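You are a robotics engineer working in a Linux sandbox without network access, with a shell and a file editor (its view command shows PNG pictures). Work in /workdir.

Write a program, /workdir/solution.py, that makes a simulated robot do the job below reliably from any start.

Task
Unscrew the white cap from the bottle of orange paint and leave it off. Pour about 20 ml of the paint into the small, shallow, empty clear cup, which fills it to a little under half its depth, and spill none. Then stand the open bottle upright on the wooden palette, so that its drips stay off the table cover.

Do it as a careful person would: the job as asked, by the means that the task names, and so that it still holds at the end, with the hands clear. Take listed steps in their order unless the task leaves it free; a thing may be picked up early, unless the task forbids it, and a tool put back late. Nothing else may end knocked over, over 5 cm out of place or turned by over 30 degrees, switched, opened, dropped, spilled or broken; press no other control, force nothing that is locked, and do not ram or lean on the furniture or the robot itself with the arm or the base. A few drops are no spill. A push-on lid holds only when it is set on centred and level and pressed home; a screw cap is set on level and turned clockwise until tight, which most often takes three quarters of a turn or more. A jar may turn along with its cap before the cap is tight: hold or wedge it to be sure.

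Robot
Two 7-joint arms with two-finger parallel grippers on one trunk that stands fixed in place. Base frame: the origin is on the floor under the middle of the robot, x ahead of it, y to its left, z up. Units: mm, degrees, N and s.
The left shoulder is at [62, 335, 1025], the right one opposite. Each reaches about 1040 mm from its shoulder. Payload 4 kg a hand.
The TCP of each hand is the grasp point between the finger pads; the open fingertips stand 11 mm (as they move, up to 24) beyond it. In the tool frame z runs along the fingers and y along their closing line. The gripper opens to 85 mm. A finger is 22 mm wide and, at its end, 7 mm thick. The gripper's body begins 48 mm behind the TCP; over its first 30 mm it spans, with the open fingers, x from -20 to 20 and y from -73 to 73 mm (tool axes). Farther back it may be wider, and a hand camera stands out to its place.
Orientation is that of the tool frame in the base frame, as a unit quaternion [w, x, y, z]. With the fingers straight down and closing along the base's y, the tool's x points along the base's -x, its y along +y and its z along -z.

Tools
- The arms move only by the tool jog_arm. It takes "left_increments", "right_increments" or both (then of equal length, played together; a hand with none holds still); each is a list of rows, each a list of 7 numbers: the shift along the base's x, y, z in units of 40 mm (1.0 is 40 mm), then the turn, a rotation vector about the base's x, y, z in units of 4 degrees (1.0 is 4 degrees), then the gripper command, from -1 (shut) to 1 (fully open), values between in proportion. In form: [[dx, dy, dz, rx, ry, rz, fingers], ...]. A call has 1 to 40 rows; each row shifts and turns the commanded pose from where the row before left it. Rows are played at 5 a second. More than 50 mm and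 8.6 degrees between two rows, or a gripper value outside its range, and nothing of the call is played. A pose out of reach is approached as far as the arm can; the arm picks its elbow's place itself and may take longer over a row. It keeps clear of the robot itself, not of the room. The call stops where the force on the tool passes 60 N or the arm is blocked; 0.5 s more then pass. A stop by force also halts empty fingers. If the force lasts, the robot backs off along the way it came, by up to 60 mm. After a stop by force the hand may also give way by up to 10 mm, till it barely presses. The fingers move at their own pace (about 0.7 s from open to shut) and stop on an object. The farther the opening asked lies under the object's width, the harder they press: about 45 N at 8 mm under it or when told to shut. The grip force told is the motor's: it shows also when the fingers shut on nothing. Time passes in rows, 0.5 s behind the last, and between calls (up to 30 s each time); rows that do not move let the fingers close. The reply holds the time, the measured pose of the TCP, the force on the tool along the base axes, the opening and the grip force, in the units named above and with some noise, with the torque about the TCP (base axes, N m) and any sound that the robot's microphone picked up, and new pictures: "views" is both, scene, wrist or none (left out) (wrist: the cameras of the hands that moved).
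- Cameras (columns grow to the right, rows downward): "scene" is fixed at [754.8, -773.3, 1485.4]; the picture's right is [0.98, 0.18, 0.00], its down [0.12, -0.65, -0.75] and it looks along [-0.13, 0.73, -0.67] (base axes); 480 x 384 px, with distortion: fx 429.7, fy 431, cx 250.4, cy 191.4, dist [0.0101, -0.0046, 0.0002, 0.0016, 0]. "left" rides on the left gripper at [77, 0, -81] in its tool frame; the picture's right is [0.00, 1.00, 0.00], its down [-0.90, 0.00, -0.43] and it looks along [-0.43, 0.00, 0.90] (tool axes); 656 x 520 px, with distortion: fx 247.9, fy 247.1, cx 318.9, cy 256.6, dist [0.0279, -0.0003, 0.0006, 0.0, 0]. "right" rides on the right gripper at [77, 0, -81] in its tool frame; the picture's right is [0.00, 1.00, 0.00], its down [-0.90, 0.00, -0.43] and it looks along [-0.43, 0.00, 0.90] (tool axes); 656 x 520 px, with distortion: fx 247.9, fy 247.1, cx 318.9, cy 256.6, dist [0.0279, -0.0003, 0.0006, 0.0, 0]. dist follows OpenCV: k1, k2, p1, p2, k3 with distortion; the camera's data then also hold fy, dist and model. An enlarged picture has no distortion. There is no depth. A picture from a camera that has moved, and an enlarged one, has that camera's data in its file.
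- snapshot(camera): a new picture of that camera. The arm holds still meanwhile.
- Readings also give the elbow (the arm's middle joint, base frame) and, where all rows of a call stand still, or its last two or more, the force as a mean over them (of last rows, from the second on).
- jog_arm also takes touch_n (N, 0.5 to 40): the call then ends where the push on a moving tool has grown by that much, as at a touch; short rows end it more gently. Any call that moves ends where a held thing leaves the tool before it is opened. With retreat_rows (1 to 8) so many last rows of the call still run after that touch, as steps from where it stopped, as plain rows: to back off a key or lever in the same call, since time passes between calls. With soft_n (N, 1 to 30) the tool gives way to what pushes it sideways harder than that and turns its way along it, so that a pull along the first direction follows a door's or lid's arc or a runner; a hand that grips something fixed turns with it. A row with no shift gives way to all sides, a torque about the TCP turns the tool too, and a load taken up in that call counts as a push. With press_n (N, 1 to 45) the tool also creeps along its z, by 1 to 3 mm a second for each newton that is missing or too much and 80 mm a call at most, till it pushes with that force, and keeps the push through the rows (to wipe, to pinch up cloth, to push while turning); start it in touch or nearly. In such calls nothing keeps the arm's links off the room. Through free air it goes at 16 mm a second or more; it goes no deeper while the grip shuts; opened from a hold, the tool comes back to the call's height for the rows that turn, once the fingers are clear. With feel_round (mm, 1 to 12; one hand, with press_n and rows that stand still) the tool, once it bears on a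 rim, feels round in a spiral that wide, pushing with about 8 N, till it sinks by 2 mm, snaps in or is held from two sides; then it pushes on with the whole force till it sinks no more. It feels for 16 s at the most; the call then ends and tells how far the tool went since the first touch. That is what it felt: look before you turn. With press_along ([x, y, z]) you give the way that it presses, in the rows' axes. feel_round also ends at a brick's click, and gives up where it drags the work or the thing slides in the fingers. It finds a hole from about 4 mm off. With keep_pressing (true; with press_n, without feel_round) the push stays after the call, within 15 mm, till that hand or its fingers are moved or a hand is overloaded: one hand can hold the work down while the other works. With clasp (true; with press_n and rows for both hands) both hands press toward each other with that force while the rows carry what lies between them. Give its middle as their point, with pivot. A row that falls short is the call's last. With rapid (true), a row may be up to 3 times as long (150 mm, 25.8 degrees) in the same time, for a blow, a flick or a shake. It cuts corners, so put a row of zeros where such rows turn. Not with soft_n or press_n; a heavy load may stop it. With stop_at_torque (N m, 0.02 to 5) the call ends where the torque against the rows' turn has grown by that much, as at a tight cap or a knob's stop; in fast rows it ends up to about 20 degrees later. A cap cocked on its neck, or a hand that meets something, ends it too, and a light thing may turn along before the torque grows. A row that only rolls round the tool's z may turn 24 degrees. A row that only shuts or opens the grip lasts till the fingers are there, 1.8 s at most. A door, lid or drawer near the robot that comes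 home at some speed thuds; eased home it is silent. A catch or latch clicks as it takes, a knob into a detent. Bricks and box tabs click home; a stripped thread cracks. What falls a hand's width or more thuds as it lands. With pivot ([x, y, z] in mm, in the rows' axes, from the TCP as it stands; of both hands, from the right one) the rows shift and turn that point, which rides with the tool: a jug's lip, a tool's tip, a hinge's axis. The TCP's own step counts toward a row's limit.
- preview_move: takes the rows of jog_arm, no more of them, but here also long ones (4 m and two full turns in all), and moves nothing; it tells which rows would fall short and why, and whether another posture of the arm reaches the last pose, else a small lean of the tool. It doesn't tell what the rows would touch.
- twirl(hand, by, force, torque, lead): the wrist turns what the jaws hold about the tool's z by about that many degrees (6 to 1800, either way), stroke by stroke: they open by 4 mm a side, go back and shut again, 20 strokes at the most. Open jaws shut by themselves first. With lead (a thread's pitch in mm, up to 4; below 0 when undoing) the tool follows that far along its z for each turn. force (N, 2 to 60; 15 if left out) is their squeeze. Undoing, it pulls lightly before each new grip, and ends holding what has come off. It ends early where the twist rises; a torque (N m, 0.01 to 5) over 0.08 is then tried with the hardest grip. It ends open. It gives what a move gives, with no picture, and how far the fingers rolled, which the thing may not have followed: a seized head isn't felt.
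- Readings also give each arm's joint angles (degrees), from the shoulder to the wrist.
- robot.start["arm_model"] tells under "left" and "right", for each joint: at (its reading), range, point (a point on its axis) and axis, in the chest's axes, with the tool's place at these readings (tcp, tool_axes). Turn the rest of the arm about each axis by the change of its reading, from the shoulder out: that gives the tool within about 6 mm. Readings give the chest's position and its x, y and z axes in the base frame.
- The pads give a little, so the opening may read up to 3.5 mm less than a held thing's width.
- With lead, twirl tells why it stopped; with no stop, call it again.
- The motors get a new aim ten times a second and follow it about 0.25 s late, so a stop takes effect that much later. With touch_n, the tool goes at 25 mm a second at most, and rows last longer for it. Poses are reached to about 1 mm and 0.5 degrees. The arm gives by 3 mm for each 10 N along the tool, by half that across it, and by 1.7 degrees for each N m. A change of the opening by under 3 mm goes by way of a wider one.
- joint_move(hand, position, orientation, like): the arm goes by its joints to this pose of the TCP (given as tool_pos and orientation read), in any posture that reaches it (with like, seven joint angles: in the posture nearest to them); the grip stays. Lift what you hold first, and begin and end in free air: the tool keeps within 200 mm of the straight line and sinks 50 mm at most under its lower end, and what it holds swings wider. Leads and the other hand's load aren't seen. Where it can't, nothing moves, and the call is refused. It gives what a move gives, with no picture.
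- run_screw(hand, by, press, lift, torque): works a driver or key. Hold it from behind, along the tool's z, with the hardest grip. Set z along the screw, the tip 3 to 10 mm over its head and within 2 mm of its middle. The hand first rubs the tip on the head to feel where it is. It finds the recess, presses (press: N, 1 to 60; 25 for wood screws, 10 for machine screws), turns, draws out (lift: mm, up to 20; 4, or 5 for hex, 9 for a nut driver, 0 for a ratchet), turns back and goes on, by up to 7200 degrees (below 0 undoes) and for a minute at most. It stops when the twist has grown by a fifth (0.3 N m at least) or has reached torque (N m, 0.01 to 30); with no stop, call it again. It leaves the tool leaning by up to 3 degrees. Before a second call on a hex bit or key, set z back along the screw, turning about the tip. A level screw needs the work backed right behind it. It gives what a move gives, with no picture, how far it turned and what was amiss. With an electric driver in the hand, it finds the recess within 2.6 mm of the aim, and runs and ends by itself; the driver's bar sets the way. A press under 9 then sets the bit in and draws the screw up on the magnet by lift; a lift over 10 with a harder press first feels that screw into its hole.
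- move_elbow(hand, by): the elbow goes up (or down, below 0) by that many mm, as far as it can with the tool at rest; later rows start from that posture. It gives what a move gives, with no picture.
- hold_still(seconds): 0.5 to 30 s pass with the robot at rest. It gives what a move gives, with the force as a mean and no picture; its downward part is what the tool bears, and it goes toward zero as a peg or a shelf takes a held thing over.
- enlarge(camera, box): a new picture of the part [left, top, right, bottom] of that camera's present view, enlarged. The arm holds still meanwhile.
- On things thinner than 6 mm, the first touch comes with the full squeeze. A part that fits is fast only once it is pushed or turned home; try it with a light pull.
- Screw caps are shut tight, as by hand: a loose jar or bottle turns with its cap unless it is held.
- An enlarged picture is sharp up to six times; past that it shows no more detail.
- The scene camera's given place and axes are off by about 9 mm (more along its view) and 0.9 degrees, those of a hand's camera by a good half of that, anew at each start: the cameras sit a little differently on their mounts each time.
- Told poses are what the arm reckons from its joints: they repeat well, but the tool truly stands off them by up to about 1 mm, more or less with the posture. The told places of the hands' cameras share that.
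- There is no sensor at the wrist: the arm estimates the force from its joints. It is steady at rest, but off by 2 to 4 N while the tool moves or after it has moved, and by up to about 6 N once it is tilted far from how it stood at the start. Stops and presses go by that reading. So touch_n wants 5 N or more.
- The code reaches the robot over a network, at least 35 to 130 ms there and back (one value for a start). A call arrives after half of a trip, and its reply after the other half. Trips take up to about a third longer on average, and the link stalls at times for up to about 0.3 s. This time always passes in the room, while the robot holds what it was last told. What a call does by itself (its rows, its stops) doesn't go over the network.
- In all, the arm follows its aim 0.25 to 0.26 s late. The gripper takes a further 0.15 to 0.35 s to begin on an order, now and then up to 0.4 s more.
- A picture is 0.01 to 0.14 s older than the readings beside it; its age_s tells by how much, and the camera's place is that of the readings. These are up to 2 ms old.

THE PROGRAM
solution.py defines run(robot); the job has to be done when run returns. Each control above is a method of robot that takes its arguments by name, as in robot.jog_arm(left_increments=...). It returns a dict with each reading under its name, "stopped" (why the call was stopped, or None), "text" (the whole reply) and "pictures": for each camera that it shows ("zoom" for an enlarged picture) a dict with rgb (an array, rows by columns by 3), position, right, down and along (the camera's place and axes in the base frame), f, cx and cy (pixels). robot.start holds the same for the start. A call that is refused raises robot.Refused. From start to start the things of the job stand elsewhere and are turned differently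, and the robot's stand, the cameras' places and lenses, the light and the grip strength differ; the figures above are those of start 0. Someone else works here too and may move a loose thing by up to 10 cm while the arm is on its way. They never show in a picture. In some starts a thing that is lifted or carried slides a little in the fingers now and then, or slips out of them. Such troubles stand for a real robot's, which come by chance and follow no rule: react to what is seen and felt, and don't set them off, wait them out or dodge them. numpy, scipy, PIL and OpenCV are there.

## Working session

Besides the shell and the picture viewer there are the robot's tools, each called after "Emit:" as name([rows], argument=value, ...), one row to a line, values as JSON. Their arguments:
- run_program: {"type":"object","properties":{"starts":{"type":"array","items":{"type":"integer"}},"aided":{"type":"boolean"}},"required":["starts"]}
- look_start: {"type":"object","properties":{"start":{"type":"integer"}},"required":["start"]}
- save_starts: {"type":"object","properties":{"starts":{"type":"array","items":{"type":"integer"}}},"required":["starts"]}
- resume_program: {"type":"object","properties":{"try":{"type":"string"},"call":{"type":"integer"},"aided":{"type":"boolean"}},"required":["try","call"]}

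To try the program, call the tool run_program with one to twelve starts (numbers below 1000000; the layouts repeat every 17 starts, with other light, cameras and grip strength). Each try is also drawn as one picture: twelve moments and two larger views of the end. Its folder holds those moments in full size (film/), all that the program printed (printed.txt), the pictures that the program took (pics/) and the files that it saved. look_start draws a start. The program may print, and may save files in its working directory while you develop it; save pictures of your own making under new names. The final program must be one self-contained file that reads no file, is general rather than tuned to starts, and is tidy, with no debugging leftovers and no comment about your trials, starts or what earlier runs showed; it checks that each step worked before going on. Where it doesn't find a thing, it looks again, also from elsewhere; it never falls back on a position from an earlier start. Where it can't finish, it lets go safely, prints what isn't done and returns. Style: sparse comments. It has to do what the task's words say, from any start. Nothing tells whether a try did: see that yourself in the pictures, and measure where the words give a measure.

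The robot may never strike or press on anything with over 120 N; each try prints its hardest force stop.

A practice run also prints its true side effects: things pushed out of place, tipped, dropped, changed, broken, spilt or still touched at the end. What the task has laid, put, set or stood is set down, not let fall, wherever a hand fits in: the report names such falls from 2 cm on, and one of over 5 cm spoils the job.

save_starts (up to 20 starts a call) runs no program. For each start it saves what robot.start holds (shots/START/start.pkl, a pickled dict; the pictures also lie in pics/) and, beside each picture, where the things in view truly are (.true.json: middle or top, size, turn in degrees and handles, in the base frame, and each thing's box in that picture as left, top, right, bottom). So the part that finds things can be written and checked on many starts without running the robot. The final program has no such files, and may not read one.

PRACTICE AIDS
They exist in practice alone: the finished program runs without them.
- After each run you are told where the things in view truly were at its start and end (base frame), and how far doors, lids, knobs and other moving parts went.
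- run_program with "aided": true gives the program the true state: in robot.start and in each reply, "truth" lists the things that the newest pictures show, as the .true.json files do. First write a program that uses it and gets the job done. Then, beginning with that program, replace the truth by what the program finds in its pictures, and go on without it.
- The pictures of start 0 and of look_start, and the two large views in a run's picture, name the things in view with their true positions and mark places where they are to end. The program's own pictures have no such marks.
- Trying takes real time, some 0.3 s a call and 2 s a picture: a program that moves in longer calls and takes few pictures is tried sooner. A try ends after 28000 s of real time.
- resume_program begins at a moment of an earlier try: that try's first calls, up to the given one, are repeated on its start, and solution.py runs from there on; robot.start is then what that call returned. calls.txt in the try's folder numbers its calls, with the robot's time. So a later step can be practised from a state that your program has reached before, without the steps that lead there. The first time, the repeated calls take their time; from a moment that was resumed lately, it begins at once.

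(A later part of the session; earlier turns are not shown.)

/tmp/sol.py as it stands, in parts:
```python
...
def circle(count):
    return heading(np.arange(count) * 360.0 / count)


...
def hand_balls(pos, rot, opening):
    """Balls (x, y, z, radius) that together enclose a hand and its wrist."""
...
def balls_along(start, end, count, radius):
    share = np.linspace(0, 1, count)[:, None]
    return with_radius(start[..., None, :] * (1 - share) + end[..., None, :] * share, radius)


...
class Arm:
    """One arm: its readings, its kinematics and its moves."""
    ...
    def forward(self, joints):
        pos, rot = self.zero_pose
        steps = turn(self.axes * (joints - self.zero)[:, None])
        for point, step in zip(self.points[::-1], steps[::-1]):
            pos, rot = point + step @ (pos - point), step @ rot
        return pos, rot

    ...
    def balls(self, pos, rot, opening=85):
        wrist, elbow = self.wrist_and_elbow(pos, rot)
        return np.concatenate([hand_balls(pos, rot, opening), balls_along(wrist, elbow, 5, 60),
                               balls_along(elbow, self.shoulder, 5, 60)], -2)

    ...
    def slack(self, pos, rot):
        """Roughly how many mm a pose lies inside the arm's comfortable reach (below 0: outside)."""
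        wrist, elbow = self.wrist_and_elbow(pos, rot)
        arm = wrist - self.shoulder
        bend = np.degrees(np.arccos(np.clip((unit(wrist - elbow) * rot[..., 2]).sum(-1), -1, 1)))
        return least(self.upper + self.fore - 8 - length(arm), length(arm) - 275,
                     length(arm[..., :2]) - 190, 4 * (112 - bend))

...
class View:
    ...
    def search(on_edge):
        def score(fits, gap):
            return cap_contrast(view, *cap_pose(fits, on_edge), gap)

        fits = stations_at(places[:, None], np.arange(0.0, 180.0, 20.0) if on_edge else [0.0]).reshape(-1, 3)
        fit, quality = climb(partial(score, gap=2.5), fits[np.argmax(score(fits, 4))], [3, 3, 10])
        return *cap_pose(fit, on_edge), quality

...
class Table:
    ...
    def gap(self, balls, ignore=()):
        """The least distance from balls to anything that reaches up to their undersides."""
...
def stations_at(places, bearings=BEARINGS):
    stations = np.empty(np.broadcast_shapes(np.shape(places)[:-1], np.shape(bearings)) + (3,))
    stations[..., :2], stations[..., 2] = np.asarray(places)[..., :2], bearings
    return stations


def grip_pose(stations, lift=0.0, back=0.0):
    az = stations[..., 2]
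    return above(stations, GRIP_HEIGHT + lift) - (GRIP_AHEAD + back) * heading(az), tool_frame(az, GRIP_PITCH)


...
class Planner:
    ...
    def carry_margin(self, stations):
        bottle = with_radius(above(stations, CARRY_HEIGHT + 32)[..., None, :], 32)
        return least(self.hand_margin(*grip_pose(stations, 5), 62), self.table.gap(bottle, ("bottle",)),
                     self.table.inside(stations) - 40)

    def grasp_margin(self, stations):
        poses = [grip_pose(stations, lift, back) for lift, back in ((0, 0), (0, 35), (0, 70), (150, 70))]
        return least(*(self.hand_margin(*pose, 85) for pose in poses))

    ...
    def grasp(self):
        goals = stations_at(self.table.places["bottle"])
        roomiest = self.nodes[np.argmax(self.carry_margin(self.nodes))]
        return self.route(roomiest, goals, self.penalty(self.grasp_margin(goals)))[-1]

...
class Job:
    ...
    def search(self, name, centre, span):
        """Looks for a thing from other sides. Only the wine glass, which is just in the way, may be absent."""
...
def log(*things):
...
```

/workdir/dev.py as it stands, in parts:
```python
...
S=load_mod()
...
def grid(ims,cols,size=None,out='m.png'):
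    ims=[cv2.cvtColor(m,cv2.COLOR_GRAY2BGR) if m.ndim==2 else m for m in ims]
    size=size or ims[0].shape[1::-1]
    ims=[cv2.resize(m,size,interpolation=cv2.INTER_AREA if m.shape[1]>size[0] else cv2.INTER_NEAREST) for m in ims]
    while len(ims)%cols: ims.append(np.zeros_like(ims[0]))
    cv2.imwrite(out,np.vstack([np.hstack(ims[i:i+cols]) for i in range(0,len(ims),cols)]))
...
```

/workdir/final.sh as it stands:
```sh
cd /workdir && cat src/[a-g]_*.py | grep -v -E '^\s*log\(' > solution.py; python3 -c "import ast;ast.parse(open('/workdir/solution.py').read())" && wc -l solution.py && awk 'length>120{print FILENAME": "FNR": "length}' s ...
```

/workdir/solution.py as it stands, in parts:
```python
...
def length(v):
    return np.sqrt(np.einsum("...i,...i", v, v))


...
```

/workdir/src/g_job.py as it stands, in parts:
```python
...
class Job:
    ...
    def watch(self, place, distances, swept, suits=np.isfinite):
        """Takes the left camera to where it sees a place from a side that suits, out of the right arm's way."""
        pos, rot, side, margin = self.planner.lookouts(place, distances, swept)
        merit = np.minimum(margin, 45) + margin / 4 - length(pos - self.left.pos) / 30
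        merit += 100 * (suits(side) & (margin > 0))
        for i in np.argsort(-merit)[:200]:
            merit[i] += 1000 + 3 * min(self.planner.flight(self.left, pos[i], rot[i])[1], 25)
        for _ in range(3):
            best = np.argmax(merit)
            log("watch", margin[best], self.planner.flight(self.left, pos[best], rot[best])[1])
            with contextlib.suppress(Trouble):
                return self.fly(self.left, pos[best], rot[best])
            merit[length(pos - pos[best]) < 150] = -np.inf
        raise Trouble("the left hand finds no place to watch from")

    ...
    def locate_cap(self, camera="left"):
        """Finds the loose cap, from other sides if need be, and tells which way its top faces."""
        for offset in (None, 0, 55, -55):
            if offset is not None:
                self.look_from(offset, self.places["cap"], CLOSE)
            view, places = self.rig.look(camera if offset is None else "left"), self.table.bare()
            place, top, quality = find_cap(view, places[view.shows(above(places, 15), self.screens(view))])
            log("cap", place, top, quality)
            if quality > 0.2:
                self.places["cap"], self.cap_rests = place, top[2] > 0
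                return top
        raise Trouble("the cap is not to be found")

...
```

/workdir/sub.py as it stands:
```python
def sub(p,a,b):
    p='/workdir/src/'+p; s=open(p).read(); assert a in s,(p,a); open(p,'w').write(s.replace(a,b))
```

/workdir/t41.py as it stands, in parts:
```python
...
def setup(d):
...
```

```bash
cd /workdir && cat > t60.py <<'EOF'
from dev import *
import re
st=pickle.load(open('/workdir/shots/0/start.pkl','rb'))
rig=types.SimpleNamespace(robot=types.SimpleNamespace(start=st),last=st)
left=S.Arm(rig,'left')
print(left.shoulder,left.hand,left.upper,left.fore)
rows=[]
for f in sorted(glob.glob('/workdir/runs/0[123]*/log.txt')):
    L=open(f).read().split('\n')
    for a,b in zip(L,L[1:]):
        if ' watch ' in a and ' fly [l' in b:
            m=re.search(r'p=\[(.*?)\] j=\[(.*?)\]',b)
            p=np.array(m.group(1).split(),float); j=np.array(m.group(2).split(),float)
            pos,rot=left.forward(j)
            B=left.balls(pos,rot)[:-5]
            trunk=S.balls_along(np.array([0,150,1025.]),np.array([0,-335,1025.]),6,0)
            d=(np.hypot(B[:,0],np.maximum(B[:,1]-0,0)+np.minimum(B[:,1]+335,0))-B[:,3]).min()
            rows.append((d,f.split('/')[3],p,B[np.argmin(B[:,0]-B[:,3]+np.maximum(B[:,1]-100,0))]))
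rows.sort(key=lambda r:r[0]); print(len(rows))
for r in rows[:25]: print(round(r[0]),r[1],r[2],r[3].round())
EOF
python3 t60.py
```

```text
[  61.5  335.1 1024.9] 309.50008077543373 420.72972321907565 314.4075539804984
383
-58 022_start3002 [ 137. -394. 1232.] [ -13. -186. 1407.   60.]
-58 028_start3002 [ 137. -394. 1231.] [ -13. -186. 1407.   60.]
0 031_start2001 [ 168.  -57. 1052.] [ -55.   90. 1218.   60.]
28 015_start27 [ 174. -315. 1231.] [  82.   57. 1418.   60.]
34 027_start4041 [ 196.  -34. 1035.] [  20.   92. 1255.   60.]
40 032_start4012 [ 328.   60. 1007.] [  88.  104. 1375.   60.]
60 028_start2001 [ 386. -266. 1009.] [ 106.   85. 1361.   60.]
84 022_start3007 [ 355.   54. 1035.] [ 124.   95. 1305.   60.]
87 018_start100 [ 361.   55. 1034.] [ 128.   91. 1301.   60.]
90 022_start2004 [ 359.   52. 1036.] [ 129.   95. 1304.   60.]
95 014_start10 [ 251. -309. 1230.] [ 148.   48. 1436.   60.]
109 022_start3006 [ 347.   73. 1035.] [ 132.  107. 1254.   60.]
125 029_start2001 [ 277. -307. 1000.] [ 185.  -23. 1209.   60.]
128 032_start4010 [ 363.  101. 1035.] [ 149.  115. 1257.   60.]
128 018_start108 [ 365.   98. 1036.] [ 151.  112. 1260.   60.]
135 022_start3006 [ 322.  112. 1087.] [ 156.  117. 1348.   60.]
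136 032_start4004 [304. 126. 997.] [ 139.  138. 1261.   60.]
136 016_start100 [ 371.  100. 1035.] [ 159.  115. 1259.   60.]
140 027_start4041 [ 430. -224. 1045.] [ 164.  114. 1363.   60.]
174 028_start2001 [ 384. -153. 1035.] [ 191.  135. 1346.   60.]
178 028_start4040 [ 401. -193. 1036.] [ 214.  103. 1340.   60.]
180 032_start4010 [ 359.  154. 1038.] [ 195.  140. 1301.   60.]
183 028_start4002 [ 475. -260. 1044.] [ 219.  107. 1353.   60.]
183 028_start2001 [ 400. -154. 1044.] [ 228.   99. 1288.   60.]
185 028_start2001 [ 365. -277. 1052.] [ 205.  133. 1356.   60.]
```

```bash
cd /workdir && python3 - <<'EOF'
from sub import sub
sub('g_job.py','''        for _ in range(3):
            best = np.argmax(merit)''','''        for _ in range(6):
            best = np.argmax(merit)''')
sub('g_job.py','''            if quality > 0.2:
                self.places["cap"]''','''            if quality > (0.12 if length(place - self.places["cap"]) < 40 else 0.2):
                self.places["cap"]''')
EOF
sh final.sh
python3 - <<'EOF'
import ast,re,builtins
src=open('/workdir/solution.py').read(); t=ast.parse(src)
defs=set()
for n in ast.walk(t):
    if isinstance(n,(ast.FunctionDef,ast.ClassDef)): defs.add(n.name)
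    if isinstance(n,ast.Name) and isinstance(n.ctx,ast.Store): defs.add(n.id)
    if isinstance(n,ast.arg): defs.add(n.arg)
    if isinstance(n,ast.alias): defs.add((n.asname or n.name))
    if isinstance(n,ast.ExceptHandler) and n.name: defs.add(n.name)
used={n.id for n in ast.walk(t) if isinstance(n,ast.Name) and isinstance(n.ctx,ast.Load)}
attrs={n.attr for n in ast.walk(t) if isinstance(n,ast.Attribute) and isinstance(n.ctx,ast.Load)}
print('undefined',used-defs-set(dir(builtins)))
print('unused',defs-used-attrs)
print('attrs stored never read',{n.attr for n in ast.walk(t) if isinstance(n,ast.Attribute) and isinstance(n.ctx,ast.Store)}-attrs)
for f in ast.walk(t):
    if isinstance(f,ast.FunctionDef):
        st={n.id for n in ast.walk(f) if isinstance(n,ast.Name) and isinstance(n.ctx,ast.Store)}|{a.arg for a in f.args.args}
        ld={n.id for n in ast.walk(f) if isinstance(n,ast.Name) and isinstance(n.ctx,ast.Load)}
        if st-ld-{'_','self'}: print(f.name,st-ld)
print([l for l in src.split('\n') if '#' in l])
EOF
cat zz.py
```

```text
1548 solution.py
6:import contextlib
7:import itertools
8:from functools import cached_property, partial
10:import cv2
11:import numpy as np
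12:from scipy import ndimage, optimize, sparse, spatial
13:from scipy.sparse import csgraph
14:from scipy.spatial.transform import Rotation
398:        logs = np.log((self.rgb + 4.0) / (self.camera.white + 4.0)).astype(np.float32)
1319:        return not left.move(left.pos + 18 * UP, step=5, touch_n=10) and left.holds(CAP_WIDTH) and self.is_open()
1321:    def is_open(self):
undefined set()
unused {'_', '__init__'}
attrs stored never read set()
['# ---------------------------------------------------------------- geometry', '# ---------------------------------------------------------------- arms', '# ---------------------------------------------------------------- pictures', '# ---------------------------------------------------------------- finding things', '# Each finder with the quality that it must reach and the height at which it must see the thing.', '# ---------------------------------------------------------------- free room', '                # The canvas on the easel has free room under it.', '# ---------------------------------------------------------------- planning', '# A station is (x, y, az): where the upright bottle is, and which way the right hand points at it.', '# ---------------------------------------------------------------- the job', '    # ---- looking', '            # A palette that is partly hidden seems to have shifted.', '    # ---- the bottle in the right hand', '    # ---- the cap', '    # ---- pouring', '    # ---- the palette']
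import sys,glob,cv2,numpy as np
ims=[]
for d in sorted(glob.glob(f'/workdir/runs/{sys.argv[1]}_*'),key=lambda d:int(d.split('start')[1])):
    z=sorted(glob.glob(d+'/pics/*zoom*.png'))
    im=cv2.resize(cv2.imread(z[-1]),(320,280),interpolation=cv2.INTER_AREA) if z else np.zeros((280,320,3),np.uint8)
    f=cv2.imread(d+'/film.png')[600:,70:570]
    im=np.vstack([im,cv2.resize(f,(320,256),interpolation=cv2.INTER_AREA)])
    cv2.putText(im,d.split('start')[1],(5,20),0,0.7,(0,255,0),2); ims.append(im)
while len(ims)%6: ims.append(np.zeros_like(ims[0]))
cv2.imwrite('m.png',np.vstack([np.hstack(ims[i:i+6]) for i in range(0,len(ims),6)]))
```

Emit:
run_program(starts=[5001,5002,5003,5004,5005,5006,5007,5008,5009,5010,5011,5012])

```text
start 5001: the program ran to its end; ended at 245 s after 198 calls; force stops 0; side effects: none; picture: runs/033_start5001/film.png
truly, at the start (base frame, mm): paint bottle middle [655.0, -54.0, 829.0], turned 134.0 degrees; portion cup middle [567.0, 136.0, 775.0], turned -127.0 degrees; paint palette middle [774.0, -308.0, 762.0], turned -44.0 degrees; bottle cap middle [655.0, -54.0, 892.0], turned 134.0 degrees; white wine glass middle [627.0, 213.0, 835.0], turned 135.0 degrees; round brush middle [501.0, 326.0, 828.0], turned -45.0 degrees; small rinse cup middle [524.0, 303.0, 790.0], turned 135.0 degrees; cup lid middle [717.0, 238.0, 789.0], turned 58.0 degrees; cup of black paint middle [717.0, 238.0, 774.0], turned 58.0 degrees; cup lid middle [758.0, 184.0, 784.0], turned 22.0 degrees; small cup of black paint middle [758.0, 184.0, 771.0], turned 22.0 degrees
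truly, at the end (base frame, mm): paint bottle middle [774.0, -305.0, 833.0], turned 134.0 degrees; portion cup middle [567.0, 136.0, 775.0], turned -127.0 degrees; paint palette middle [774.0, -308.0, 762.0], turned -44.0 degrees; white wine glass middle [627.0, 213.0, 835.0], turned 135.0 degrees; bottle cap middle [421.0, 153.0, 769.0], turned 49.0 degrees; cup lid middle [717.0, 238.0, 789.0], turned 58.0 degrees; round brush middle [501.0, 326.0, 828.0], turned -45.0 degrees; cup lid middle [758.0, 184.0, 784.0], turned 22.0 degrees; small rinse cup middle [524.0, 303.0, 790.0], turned 135.0 degrees; cup of black paint middle [717.0, 238.0, 774.0], turned 58.0 degrees; small cup of black paint middle [758.0, 184.0, 771.0], turned 22.0 degrees; cup lid middle [969.0, -171.0, 791.0], turned 20.0 degrees; cup of mauve paint middle [969.0, -171.0, 775.0], turned 20.0 degrees; easel arm middle [885.0, 296.0, 1079.0], turned to 63.0 degrees (shut 26.0, open 100.0); table easel middle [956.0, 195.0, 960.0], turned -44.0 degrees; sunset painting middle [972.0, 180.0, 1030.0], turned -44.0 degrees
truly, parts that move: easel arm turns from 26 (shut) to 100 (open) degrees: 63 at the start, 63 to 63 on the way, 63 at the end
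Done: the cap is off, the cup holds about 19.1 ml and the bottle stands on the palette.

start 5002: the program ran to its end; ended at 231 s after 203 calls; force stops 0; side effects: none; picture: runs/033_start5002/film.png
truly, at the start (base frame, mm): paint bottle middle [588.0, 94.0, 829.0], turned -62.0 degrees; portion cup middle [467.0, 191.0, 775.0], turned -85.0 degrees; paint palette middle [806.0, -255.0, 762.0], turned 135.0 degrees; bottle cap middle [588.0, 94.0, 892.0], turned -62.0 degrees; round brush middle [501.0, 326.0, 828.0], turned -45.0 degrees; white wine glass middle [627.0, 213.0, 835.0], turned 135.0 degrees; small rinse cup middle [524.0, 303.0, 790.0], turned 135.0 degrees
truly, at the end (base frame, mm): paint bottle middle [809.0, -257.0, 833.0], turned -65.0 degrees; portion cup middle [467.0, 191.0, 775.0], turned -85.0 degrees; paint palette middle [806.0, -255.0, 762.0], turned 135.0 degrees; white wine glass middle [627.0, 213.0, 835.0], turned 135.0 degrees; round brush middle [501.0, 326.0, 828.0], turned -45.0 degrees; cup lid middle [969.0, -171.0, 791.0], turned 20.0 degrees; cup lid middle [717.0, 238.0, 789.0], turned 58.0 degrees; cup lid middle [758.0, 184.0, 784.0], turned 22.0 degrees; small rinse cup middle [524.0, 303.0, 790.0], turned 135.0 degrees; cup of mauve paint middle [969.0, -171.0, 775.0], turned 20.0 degrees; cup of black paint middle [717.0, 238.0, 774.0], turned 58.0 degrees; small cup of black paint middle [758.0, 184.0, 771.0], turned 22.0 degrees; table easel middle [956.0, 195.0, 960.0], turned -44.0 degrees; sunset painting middle [972.0, 180.0, 1030.0], turned -44.0 degrees; cup lid middle [891.0, 113.0, 761.0], turned 136.0 degrees; cup lid middle [669.0, 448.0, 791.0], turned -81.0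 degrees
truly, parts that move: easel arm turns from 26 (shut) to 100 (open) degrees: 63 at the start, 63 to 63 on the way, 63 at the end
Done: the cap is off, the cup holds about 20.2 ml and the bottle stands on the palette.

start 5003: the program ran to its end; ended at 233 s after 202 calls; force stops 0; side effects: none; picture: runs/033_start5003/film.png
truly, at the start (base frame, mm): paint bottle middle [751.0, 0.0, 829.0], turned 68.0 degrees; portion cup middle [747.0, -115.0, 775.0], turned 44.0 degrees; paint palette middle [841.0, -290.0, 762.0], turned 135.0 degrees; round brush middle [537.0, 291.0, 828.0], turned -45.0 degrees; white wine glass middle [662.0, 178.0, 835.0], turned 135.0 degrees; small rinse cup middle [559.0, 268.0, 790.0], turned 135.0 degrees; bottle cap middle [751.0, 0.0, 892.0], turned 68.0 degrees
truly, at the end (base frame, mm): paint bottle middle [843.0, -295.0, 833.0], turned 19.0 degrees; portion cup middle [747.0, -115.0, 775.0], turned 44.0 degrees; paint palette middle [841.0, -290.0, 762.0], turned 135.0 degrees; white wine glass middle [662.0, 178.0, 835.0], turned 135.0 degrees; cup lid middle [1005.0, -207.0, 791.0], turned 20.0 degrees; cup of mauve paint middle [1005.0, -207.0, 775.0], turned 20.0 degrees; cup lid middle [753.0, 203.0, 789.0], turned 58.0 degrees; round brush middle [537.0, 291.0, 828.0], turned -45.0 degrees; small rinse cup middle [559.0, 268.0, 790.0], turned 135.0 degrees; cup of black paint middle [753.0, 203.0, 774.0], turned 58.0 degrees; bottle cap middle [463.0, 177.0, 769.0], turned -163.0 degrees; small cup of black paint middle [793.0, 149.0, 771.0], turned 22.0 degrees; table easel middle [991.0, 159.0, 960.0], turned -44.0 degrees; sunset painting middle [1007.0, 145.0,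 1030.0], turned -44.0 degrees; cup lid middle [976.0, 15.0, 761.0], turned 177.0 degrees; cup lid middle [1033.0, -33.0, 761.0], turned -119.0 degrees
truly, parts that move: easel arm turns from 26 (shut) to 100 (open) degrees: 63 at the start, 63 to 63 on the way, 63 at the end
Done: the cap is off, the cup holds about 20.4 ml and the bottle stands on the palette.

start 5004: the program ran to its end; ended at 244 s after 200 calls; force stops 0; side effects: none; picture: runs/033_start5004/film.png
truly, at the start (base frame, mm): paint bottle middle [654.0, -121.0, 829.0], turned 118.0 degrees; portion cup middle [634.0, 79.0, 775.0], turned 18.0 degrees; paint palette middle [771.0, -290.0, 762.0], turned 135.0 degrees; white wine glass middle [592.0, 178.0, 835.0], turned 135.0 degrees; bottle cap middle [654.0, -121.0, 892.0], turned 118.0 degrees; round brush middle [466.0, 291.0, 828.0], turned -45.0 degrees; small rinse cup middle [489.0, 268.0, 790.0], turned 135.0 degrees; cup lid middle [682.0, 203.0, 789.0], turned 58.0 degrees; cup of black paint middle [682.0, 203.0, 774.0], turned 58.0 degrees; cup lid middle [723.0, 149.0, 784.0], turned 22.0 degrees; small cup of black paint middle [723.0, 149.0, 771.0], turned 22.0 degrees
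truly, at the end (base frame, mm): paint bottle middle [770.0, -294.0, 833.0], turned 133.0 degrees; portion cup middle [634.0, 79.0, 775.0], turned 18.0 degrees; paint palette middle [771.0, -290.0, 762.0], turned 135.0 degrees; bottle cap middle [400.0, 130.0, 769.0], turned 38.0 degrees; white wine glass middle [592.0, 178.0, 835.0], turned 135.0 degrees; cup lid middle [934.0, -207.0, 791.0], turned 20.0 degrees; cup of mauve paint middle [934.0, -207.0, 775.0], turned 20.0 degrees; round brush middle [466.0, 291.0, 828.0], turned -45.0 degrees; small rinse cup middle [489.0, 268.0, 790.0], turned 135.0 degrees; cup lid middle [682.0, 203.0, 789.0], turned 58.0 degrees; cup lid middle [723.0, 149.0, 784.0], turned 22.0 degrees; cup of black paint middle [682.0, 203.0, 774.0], turned 58.0 degrees; small cup of black paint middle [723.0, 149.0, 771.0], turned 22.0 degrees
truly, parts that move: easel arm turns from 26 (shut) to 100 (open) degrees: 63 at the start, 63 to 63 on the way, 63 at the end; easel arm turns from 26 (shut) to 100 (open) degrees: 63 at the start, 63 to 63 on the way, 63 at the end; easel arm turns from 26 (shut) to 100 (open) degrees: 63 at the start, 63 to 63 on the way, 63 at the end
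Done: the cap is off, the cup holds about 20.5 ml and the bottle stands on the palette.

start 5005: the program ran to its end; ended at 260 s after 232 calls; force stops 0; side effects: none; picture: runs/033_start5005/film.png
truly, at the start (base frame, mm): paint bottle middle [480.0, -342.0, 829.0], turned 108.0 degrees; portion cup middle [666.0, -540.0, 775.0], turned -30.0 degrees; paint palette middle [440.0, -750.0, 762.0], turned 90.0 degrees; round brush middle [635.0, -124.0, 828.0], turned -90.0 degrees; bottle cap middle [480.0, -342.0, 892.0], turned 108.0 degrees; small rinse cup middle [635.0, -156.0, 790.0], turned 90.0 degrees; white wine glass middle [644.0, -292.0, 835.0], turned 90.0 degrees; sunset painting middle [865.0, -560.0, 1030.0], turned -89.0 degrees; cup lid middle [615.0, -806.0, 791.0], turned -25.0 degrees; table easel middle [864.0, -538.0, 960.0], turned -89.0 degrees; cup of mauve paint middle [615.0, -806.0, 775.0], turned -25.0 degrees; cup lid middle [717.0, -405.0, 784.0], turned -23.0 degrees; cup lid middle [752.0, -629.0, 761.0], turned 132.0 degrees; small cup of black paint middle [717.0, -405.0, 771.0], turned -23.0 degrees; cup lid middle [760.0, -549.0, 761.0], turned 91.0 degrees; cup lid middle [840.0, -156.0, 791.0], turned -126.0 degrees
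truly, at the end (base frame, mm): paint bottle middle [438.0, -753.0, 833.0], turned 78.0 degrees; portion cup middle [666.0, -540.0, 775.0], turned -30.0 degrees; paint palette middle [440.0, -750.0, 762.0], turned 90.0 degrees; white wine glass middle [644.0, -292.0, 835.0], turned 90.0 degrees; cup lid middle [615.0, -806.0, 791.0], turned -25.0 degrees; cup of mauve paint middle [615.0, -806.0, 775.0], turned -25.0 degrees; round brush middle [635.0, -124.0, 828.0], turned -90.0 degrees; small rinse cup middle [635.0, -156.0, 790.0], turned 90.0 degrees; bottle cap middle [530.0, -116.0, 769.0], turned -31.0 degrees; easel arm middle [885.0, -416.0, 1079.0], turned to 63.0 degrees (shut 26.0, open 100.0); cup lid middle [726.0, -339.0, 789.0], turned 13.0 degrees; cup of black paint middle [726.0, -339.0, 774.0], turned 13.0 degrees; cup lid middle [717.0, -405.0, 784.0], turned -23.0 degrees; small cup of black paint middle [717.0, -405.0, 771.0], turned -23.0 degrees; easel arm middle [976.0, -315.0, 1083.0], turned to 63.0 degrees (shut 26.0, open 100.0)
truly, parts that move: easel arm turns from 26 (shut) to 100 (open) degrees: 63 at the start, 63 to 63 on the way, 63 at the end; easel arm turns from 26 (shut) to 100 (open) degrees: 63 at the start, 63 to 63 on the way, 63 at the end; easel arm turns from 26 (shut) to 100 (open) degrees: 63 at the start, 63 to 63 on the way, 63 at the end
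Done: the cap is off, the cup holds about 20.2 ml and the bottle stands on the palette.

start 5006: the program ran to its end; ended at 236 s after 209 calls; force stops 0; side effects: none; picture: runs/033_start5006/film.png
truly, at the start (base frame, mm): 
truly, at the end (base frame, mm): paint bottle middle [753.0, -257.0, 833.0], turned -55.0 degrees; portion cup middle [698.0, 54.0, 775.0], turned -45.0 degrees; paint palette middle [756.0, -262.0, 762.0], turned -46.0 degrees; white wine glass middle [627.0, 213.0, 835.0], turned 135.0 degrees; bottle cap middle [469.0, 168.0, 769.0], turned 131.0 degrees; round brush middle [501.0, 326.0, 828.0], turned -45.0 degrees; small rinse cup middle [524.0, 303.0, 790.0], turned 135.0 degrees; cup lid middle [717.0, 238.0, 789.0], turned 58.0 degrees; cup lid middle [758.0, 184.0, 784.0], turned 22.0 degrees; cup of black paint middle [717.0, 238.0, 774.0], turned 58.0 degrees; cup lid middle [969.0, -171.0, 791.0], turned 20.0 degrees; small cup of black paint middle [758.0, 184.0, 771.0], turned 22.0 degrees; cup of mauve paint middle [969.0, -171.0, 775.0], turned 20.0 degrees; table easel middle [956.0, 195.0, 960.0], turned -44.0 degrees; sunset painting middle [972.0, 180.0, 1030.0], turned -44.0 degrees; cup lid middle [669.0, 448.0, 791.0], turned -81.0 degrees
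truly, parts that move: easel arm turns from 26 (shut) to 100 (open) degrees: 63 at the start, 63 to 63 on the way, 63 at the end
Done: the cap is off, the cup holds about 20.5 ml and the bottle stands on the palette.

start 5007: the program ran to its end; ended at 255 s after 219 calls; force stops 0; side effects: none; picture: runs/033_start5007/film.png
truly, at the start (base frame, mm): paint bottle middle [933.0, -105.0, 829.0], turned -75.0 degrees; portion cup middle [647.0, -1.0, 775.0], turned 45.0 degrees; paint palette middle [841.0, -290.0, 762.0], turned 135.0 degrees; round brush middle [537.0, 291.0, 828.0], turned -45.0 degrees; white wine glass middle [662.0, 178.0, 835.0], turned 135.0 degrees; small rinse cup middle [559.0, 268.0, 790.0], turned 135.0 degrees
truly, at the end (base frame, mm): paint bottle middle [841.0, -292.0, 833.0], turned -85.0 degrees; portion cup middle [647.0, -1.0, 775.0], turned 45.0 degrees; paint palette middle [841.0, -290.0, 762.0], turned 135.0 degrees; white wine glass middle [662.0, 178.0, 835.0], turned 135.0 degrees; cup lid middle [1005.0, -207.0, 791.0], turned 20.0 degrees; cup lid middle [753.0, 203.0, 789.0], turned 58.0 degrees; bottle cap middle [475.0, 144.0, 769.0], turned 71.0 degrees; cup of mauve paint middle [1005.0, -207.0, 775.0], turned 20.0 degrees; cup of black paint middle [753.0, 203.0, 774.0], turned 58.0 degrees; small cup of black paint middle [793.0, 149.0, 771.0], turned 22.0 degrees; easel arm middle [920.0, 260.0, 1079.0], turned to 63.0 degrees (shut 26.0, open 100.0); table easel middle [991.0, 159.0, 960.0], turned -44.0 degrees; sunset painting middle [1007.0, 145.0, 1030.0], turned -44.0 degrees; cup lid middle [976.0, 15.0, 761.0], turned 177.0 degrees; cup lid middle [926.0,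 78.0, 761.0], turned 136.0 degrees; cup lid middle [1033.0, -33.0, 761.0], turned -119.0 degrees
truly, parts that move: easel arm turns from 26 (shut) to 100 (open) degrees: 63 at the start, 63 to 63 on the way, 63 at the end; easel arm turns from 26 (shut) to 100 (open) degrees: 63 at the start, 63 to 63 on the way, 63 at the end; easel arm turns from 26 (shut) to 100 (open) degrees: 63 at the start, 63 to 63 on the way, 63 at the end
Done: the cap is off, the cup holds about 20.8 ml and the bottle stands on the palette.

start 5008: the program ran to its end; ended at 301 s after 293 calls; force stops 0; side effects: none; picture: runs/033_start5008/film.png
truly, at the start (base frame, mm): paint bottle middle [554.0, -512.0, 829.0], turned -172.0 degrees; portion cup middle [510.0, -234.0, 775.0], turned 68.0 degrees; paint palette middle [366.0, -702.0, 762.0], turned 90.0 degrees; bottle cap middle [554.0, -512.0, 892.0], turned -172.0 degrees; round brush middle [585.0, -74.0, 828.0], turned -90.0 degrees; small rinse cup middle [585.0, -106.0, 790.0], turned 90.0 degrees; white wine glass middle [594.0, -242.0, 835.0], turned 90.0 degrees; sunset painting middle [815.0, -510.0, 1030.0], turned -89.0 degrees; easel arm middle [835.0, -366.0, 1079.0], turned to 63.0 degrees (shut 26.0, open 100.0); table easel middle [814.0, -488.0, 960.0], turned -89.0 degrees; cup lid middle [667.0, -355.0, 784.0], turned -23.0 degrees
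truly, at the end (base frame, mm): paint bottle middle [365.0, -704.0, 833.0], turned 178.0 degrees; portion cup middle [510.0, -234.0, 775.0], turned 68.0 degrees; paint palette middle [366.0, -702.0, 762.0], turned 90.0 degrees; cup lid middle [565.0, -756.0, 791.0], turned -25.0 degrees; cup of mauve paint middle [565.0, -756.0, 775.0], turned -25.0 degrees
truly, parts that move: easel arm turns from 26 (shut) to 100 (open) degrees: 63 at the start, 63 to 63 on the way, 63 at the end; easel arm turns from 26 (shut) to 100 (open) degrees: 63 at the start, 63 to 63 on the way, 63 at the end; easel arm turns from 26 (shut) to 100 (open) degrees: 63 at the start, 63 to 63 on the way, 63 at the end
Done: the cap is off, the cup holds about 18.7 ml and the bottle stands on the palette.

start 5009: the program ran to its end; ended at 283 s after 253 calls; force stops 0; side effects: none; picture: runs/033_start5009/film.png
truly, at the start (base frame, mm): paint bottle middle [648.0, -546.0, 829.0], turned -84.0 degrees; portion cup middle [547.0, -419.0, 775.0], turned -166.0 degrees; paint palette middle [422.0, -689.0, 762.0], turned -90.0 degrees; bottle cap middle [648.0, -546.0, 892.0], turned -84.0 degrees; round brush middle [635.0, -124.0, 828.0], turned -90.0 degrees; small rinse cup middle [635.0, -156.0, 790.0], turned 90.0 degrees; white wine glass middle [644.0, -293.0, 835.0], turned 90.0 degrees; cup lid middle [716.0, -406.0, 784.0], turned -23.0 degrees; small cup of black paint middle [716.0, -406.0, 771.0], turned -23.0 degrees; sunset painting middle [865.0, -560.0, 1030.0], turned -89.0 degrees; table easel middle [863.0, -538.0, 960.0], turned -89.0 degrees; cup lid middle [726.0, -339.0, 789.0], turned 13.0 degrees; easel arm middle [885.0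, -416.0, 1079.0], turned to 63.0 degrees (shut 26.0, open 100.0); cup of black paint middle [726.0, -339.0, 774.0], turned 13.0 degrees
truly, at the end (base frame, mm): paint bottle middle [426.0, -682.0, 833.0], turned -75.0 degrees; portion cup middle [547.0, -419.0, 775.0], turned -166.0 degrees; paint palette middle [422.0, -689.0, 762.0], turned -90.0 degrees; white wine glass middle [644.0, -293.0, 835.0], turned 90.0 degrees; round brush middle [635.0, -124.0, 828.0], turned -90.0 degrees; bottle cap middle [518.0, -127.0, 769.0], turned 168.0 degrees; small rinse cup middle [635.0, -156.0, 790.0], turned 90.0 degrees; cup lid middle [614.0, -807.0, 791.0], turned -25.0 degrees; cup of mauve paint middle [614.0, -807.0, 775.0], turned -25.0 degrees; cup lid middle [726.0, -339.0, 789.0], turned 13.0 degrees; cup of black paint middle [726.0, -339.0, 774.0], turned 13.0 degrees; cup lid middle [716.0, -406.0, 784.0], turned -23.0 degrees; small cup of black paint middle [716.0, -406.0, 771.0], turned -23.0 degrees; easel arm middle [885.0, -416.0, 1079.0], turned to 63.0 degrees (shut 26.0, open 100.0)
truly, parts that move: easel arm turns from 26 (shut) to 100 (open) degrees: 63 at the start, 63 to 63 on the way, 63 at the end
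Done: the cap is off, the cup holds about 19.9 ml and the bottle stands on the palette.

start 5010: the program ran to its end; ended at 45 s after 17 calls; force stops 0; side effects: none; picture: runs/033_start5010/film.png
truly, at the start (base frame, mm): 
truly, at the end (base frame, mm): paint bottle middle [682.0, -449.0, 829.0], turned -6.0 degrees; portion cup middle [533.0, -378.0, 775.0], turned 48.0 degrees; paint palette middle [440.0, -700.0, 762.0], turned 90.0 degrees; bottle cap middle [682.0, -449.0, 892.0], turned -6.0 degrees; round brush middle [635.0, -74.0, 828.0], turned -90.0 degrees; cup lid middle [614.0, -757.0, 791.0], turned -25.0 degrees; small rinse cup middle [635.0, -106.0, 790.0], turned 90.0 degrees; cup of mauve paint middle [614.0, -757.0, 775.0], turned -25.0 degrees; sunset painting middle [865.0, -510.0, 1030.0], turned -89.0 degrees; table easel middle [863.0, -488.0, 960.0], turned -89.0 degrees; cup lid middle [751.0, -579.0, 761.0], turned 132.0 degrees; white wine glass middle [644.0, -243.0, 835.0], turned 90.0 degrees; cup lid middle [757.0, -653.0, 761.0], turned -164.0 degrees; cup lid middle [760.0, -500.0, 761.0], turned 91.0 degrees; cup lid middle [792.0, -821.0, 851.0], turned 16.0 degrees; cup of black paint middle [792.0, -821.0, 836.0], turned 16.0 degrees
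truly, parts that move: easel arm turns from 26 (shut) to 100 (open) degrees: 63 at the start, 63 to 63 on the way, 63 at the end
Trouble: there is no clear way for the bottle
Not done: taking the cap off, laying the cap down, pouring 20 ml, standing the bottle on the palette.

start 5011: the program ran to its end; ended at 257 s after 206 calls; force stops 0; side effects: none; picture: runs/033_start5011/film.png
truly, at the start (base frame, mm): paint bottle middle [757.0, 2.0, 829.0], turned -6.0 degrees; portion cup middle [602.0, 43.0, 775.0], turned 158.0 degrees; paint palette middle [818.0, -332.0, 762.0], turned 142.0 degrees; round brush middle [537.0, 291.0, 828.0], turned -45.0 degrees; white wine glass middle [662.0, 178.0, 835.0], turned 135.0 degrees; small rinse cup middle [559.0, 268.0, 790.0], turned 135.0 degrees; bottle cap middle [757.0, 2.0, 892.0], turned -6.0 degrees
truly, at the end (base frame, mm): paint bottle middle [818.0, -334.0, 833.0], turned -46.0 degrees; portion cup middle [602.0, 43.0, 775.0], turned 158.0 degrees; paint palette middle [818.0, -332.0, 762.0], turned 142.0 degrees; white wine glass middle [662.0, 178.0, 835.0], turned 135.0 degrees; bottle cap middle [462.0, 109.0, 769.0], turned -76.0 degrees; round brush middle [537.0, 291.0, 828.0], turned -45.0 degrees; cup lid middle [1005.0, -207.0, 791.0], turned 20.0 degrees; small rinse cup middle [559.0, 268.0, 790.0], turned 135.0 degrees; cup of black paint middle [753.0, 203.0, 774.0], turned 58.0 degrees; small cup of black paint middle [793.0, 149.0, 771.0], turned 22.0 degrees; cup of mauve paint middle [1005.0, -207.0, 775.0], turned 20.0 degrees; table easel middle [991.0, 159.0, 960.0], turned -44.0 degrees; sunset painting middle [1007.0, 145.0, 1030.0], turned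 -44.0 degrees; cup lid middle [926.0, 78.0, 761.0], turned 136.0 degrees
truly, parts that move: easel arm turns from 26 (shut) to 100 (open) degrees: 63 at the start, 63 to 63 on the way, 63 at the end; easel arm turns from 26 (shut) to 100 (open) degrees: 63 at the start, 63 to 63 on the way, 63 at the end; easel arm turns from 26 (shut) to 100 (open) degrees: 63 at the start, 63 to 63 on the way, 63 at the end
Done: the cap is off, the cup holds about 19.3 ml and the bottle stands on the palette.

start 5012: the program ran to its end; ended at 257 s after 193 calls; force stops 0; side effects: none; picture: runs/033_start5012/film.png
truly, at the start (base frame, mm): paint bottle middle [800.0, -54.0, 829.0], turned 20.0 degrees; portion cup middle [503.0, 40.0, 775.0], turned 32.0 degrees; paint palette middle [600.0, -189.0, 762.0], turned -37.0 degrees; white wine glass middle [556.0, 213.0, 835.0], turned 135.0 degrees; round brush middle [431.0, 326.0, 828.0], turned -45.0 degrees; small rinse cup middle [453.0, 303.0, 790.0], turned 135.0 degrees; cup lid middle [647.0, 238.0, 789.0], turned 58.0 degrees; cup lid middle [687.0, 184.0, 784.0], turned 22.0 degrees; cup of black paint middle [647.0, 238.0, 774.0], turned 58.0 degrees; small cup of black paint middle [687.0, 184.0, 771.0], turned 22.0 degrees; bottle cap middle [800.0, -54.0, 892.0], turned 20.0 degrees
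truly, at the end (base frame, mm): 
truly, parts that move: easel arm turns from 26 (shut) to 100 (open) degrees: 63 at the start, 63 to 63 on the way, 63 at the end
Done: the cap is off, the cup holds about 19.2 ml and the bottle stands on the palette.
```

```bash
cd /workdir && python3 zz.py 033 && cp m.png m1.png && cat runs/033_start5010/calls.txt && ls runs/033_start5010/pics | grep png
```

```text
1 3.6 s jog_arm
2 5.6 s jog_arm
3 5.7 s snapshot
4 8.8 s jog_arm
5 8.9 s snapshot
6 11.2 s jog_arm
7 11.2 s snapshot
8 14.2 s jog_arm
9 16.2 s jog_arm
10 16.2 s snapshot
11 19.6 s jog_arm
12 19.7 s snapshot
13 22.3 s jog_arm
14 22.4 s snapshot
15 25.0 s joint_move
16 44.2 s jog_arm
17 45.2 s jog_arm
000_left.png
000_right.png
000_scene.png
004_left.png
006_left.png
009_left.png
013_right.png
015_right.png
018_right.png
```

Emit:
save_starts(starts=[5001,5002,5003,5004,5005,5006,5007,5008,5009,5010,5011,5012])

```text
shots/5001: start.pkl, pics/000_scene.true.json, pics/000_right.true.json, pics/000_left.true.json
shots/5002: start.pkl, pics/000_scene.true.json, pics/000_right.true.json, pics/000_left.true.json
shots/5003: start.pkl, pics/000_scene.true.json, pics/000_right.true.json, pics/000_left.true.json
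shots/5004: start.pkl, pics/000_scene.true.json, pics/000_right.true.json, pics/000_left.true.json
shots/5005: start.pkl, pics/000_scene.true.json, pics/000_right.true.json, pics/000_left.true.json
shots/5006: start.pkl, 
shots/5007: start.pkl, pics/000_scene.true.json, pics/000_right.true.json, pics/000_left.true.json
shots/5008: start.pkl, pics/000_scene.true.json, pics/000_right.true.json, pics/000_left.true.json
shots/5009: start.pkl, pics/000_scene.true.json, pics/000_right.true.json, pics/000_left.true.json
shots/5010: start.pkl, 
shots/5011: start.pkl, pics/000_scene.true.json, pics/000_right.true.json, pics/000_left.true.json
shots/5012: start.pkl, pics/000_scene.true.json, pics/000_right.true.json, pics/000_left.true.json
```

View /workdir/m1.png

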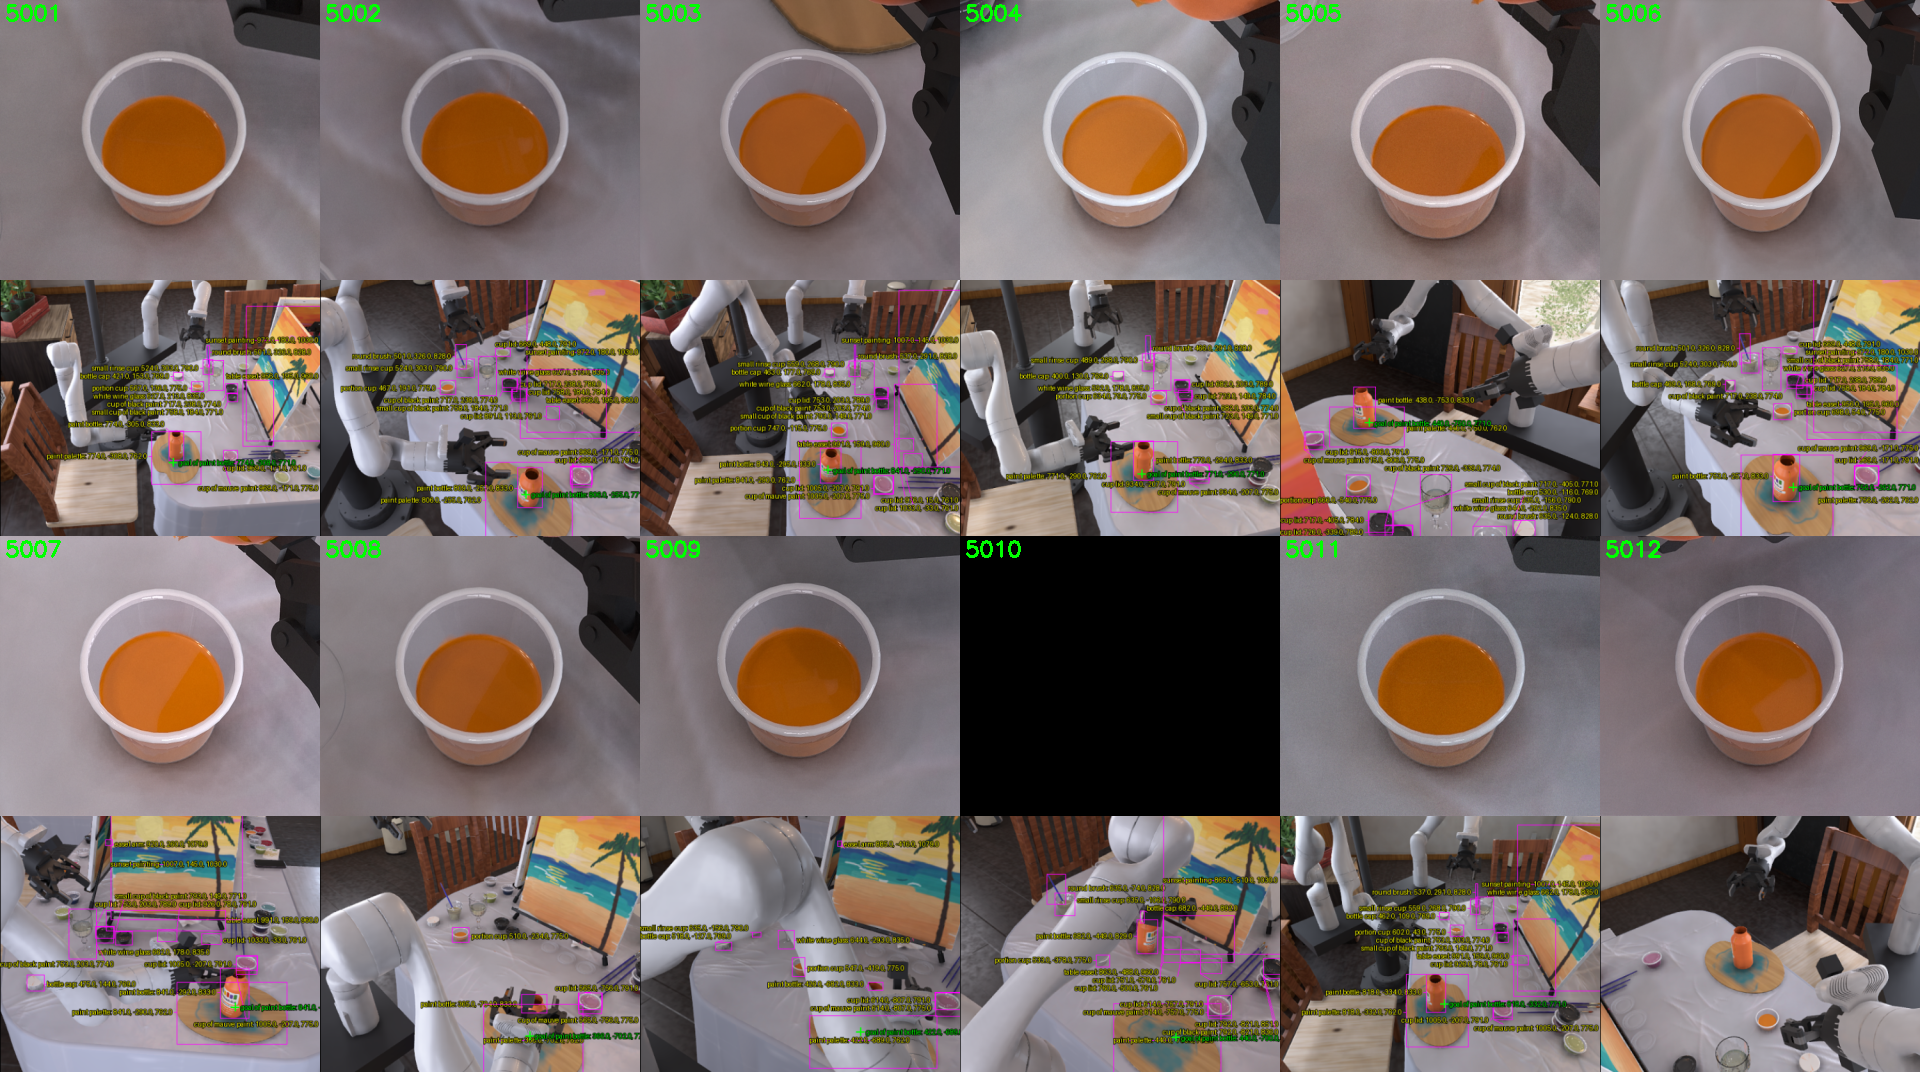

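```bash
cd /workdir && cat > t61.py <<'EOF'
from t41 import *
d='/workdir/runs/'+sys.argv[1]
P=setup(d); t=P.table
print(t.places)
goals=S.stations_at(t.places['bottle'])
print('grasp',P.grasp_margin(goals).round())
print('carry',P.carry_margin(goals).round())
for lift,back in ((0,0),(0,35),(0,70),(150,70)):
    pos,rot=S.grip_pose(goals,lift,back)
    print(lift,back,'gap',t.gap(S.hand_balls(pos,rot,85),('bottle',)).round(),'slack',P.right.slack(pos,rot).round())
h=np.where(np.isinf(t.heights),255,t.heights*1.4+np.where(t.heights>0,20,0)).astype(np.uint8)
im=cv2.applyColorMap(h,cv2.COLORMAP_JET); im[t.heights==0]=(90,90,90); im[t.inset<0]=0
im=cv2.resize(im.transpose(1,0,2)[::-1,::-1],None,fx=3,fy=3,interpolation=cv2.INTER_NEAREST).copy()
def px(p):
    i=(p[:2]-t.cells[0])/5; n=t.shape[0]; return int((n-1-i[1])*3+1),int((n-1-i[0])*3+1)
for k,p in t.places.items(): cv2.circle(im,px(p),int(3/5*{'bottle':31,'cup':30,'glass':36,'palette':125}[k]),(255,255,255),1)
cv2.imwrite('m.png',im)
try: print(P.grasp())
except Exception as e: print(e)
grid([cv2.imread(f) for f in sorted(glob.glob(d+'/pics/*.png'))[:9]],3,(492,390),'m1.png')
EOF
V=1 python3 t61.py 033_start5010
```

```text
fingers [2.5 2.3 1.8] 0.3448704183101654
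fingers [-6.6  7.1  6.2] 0.413604736328125
{'bottle': array([ 682.3, -449.8]), 'cup': array([ 533. , -378.1]), 'glass': array([ 645.3, -243. ]), 'palette': array([ 437.4, -703.1])}
grasp [ -47.  -20.  -20.  -20.  -32.  -30.  -26.  -16.  -16.  -10.   -0.    1.   -0.    1.  -50.  -58.  -83. -132. -175.]
carry [ -45.  -20.  -16.  -20.  -16.  -20.  -20.  -20.  -16.   -5.    6.   12.   15.    2.  -44.  -47.  -41.  -83. -120.]
0 0 gap [-45. -20. -16. -20. -20. -20. -16. -16. -16. -10.  -0.   1.  -0.   2. -48. -58. -13. -50. -36.] slack [ 111.  125.  125.  112.   89.   66.   57.   68.   92.  114.  126.  124.  109.   84.   49.    3.  -42.  -84. -121.]
0 35 gap [-47. -20. -20. -14. -28. -26. -10. -10.  -7.  -4.   6.  17.  27.   1. -44. -50. -16. -47. -44.] slack [ 104.  119.  120.  104.   74.   41.   27.   43.   77.  106.  121.  119.  102.   75.   37.  -19.  -62. -107. -148.]
0 70 gap [-43. -20. -14. -14. -32. -30.  -3.   6.  12.  25.  35.  47.  52.   4. -50. -44. -13. -54. -58.] slack [  97.  115.  116.   98.   61.   15.   -7.   19.   65.  101.  117.  114.   95.   65.   24.  -30.  -83. -132. -175.]
150 70 gap [ 41.  53.  65.  77.  84.  95. 103. 111. 106.  95.  78.  67.  52.  38.  20.   0. -13. -20. -42.] slack [  90.  115.  130.   78.   25.  -13.  -26.  -10.   29.   84.  130.  113.   87.   54.   14.  -37.  -67. -117. -161.]
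there is no clear way for the bottle
```

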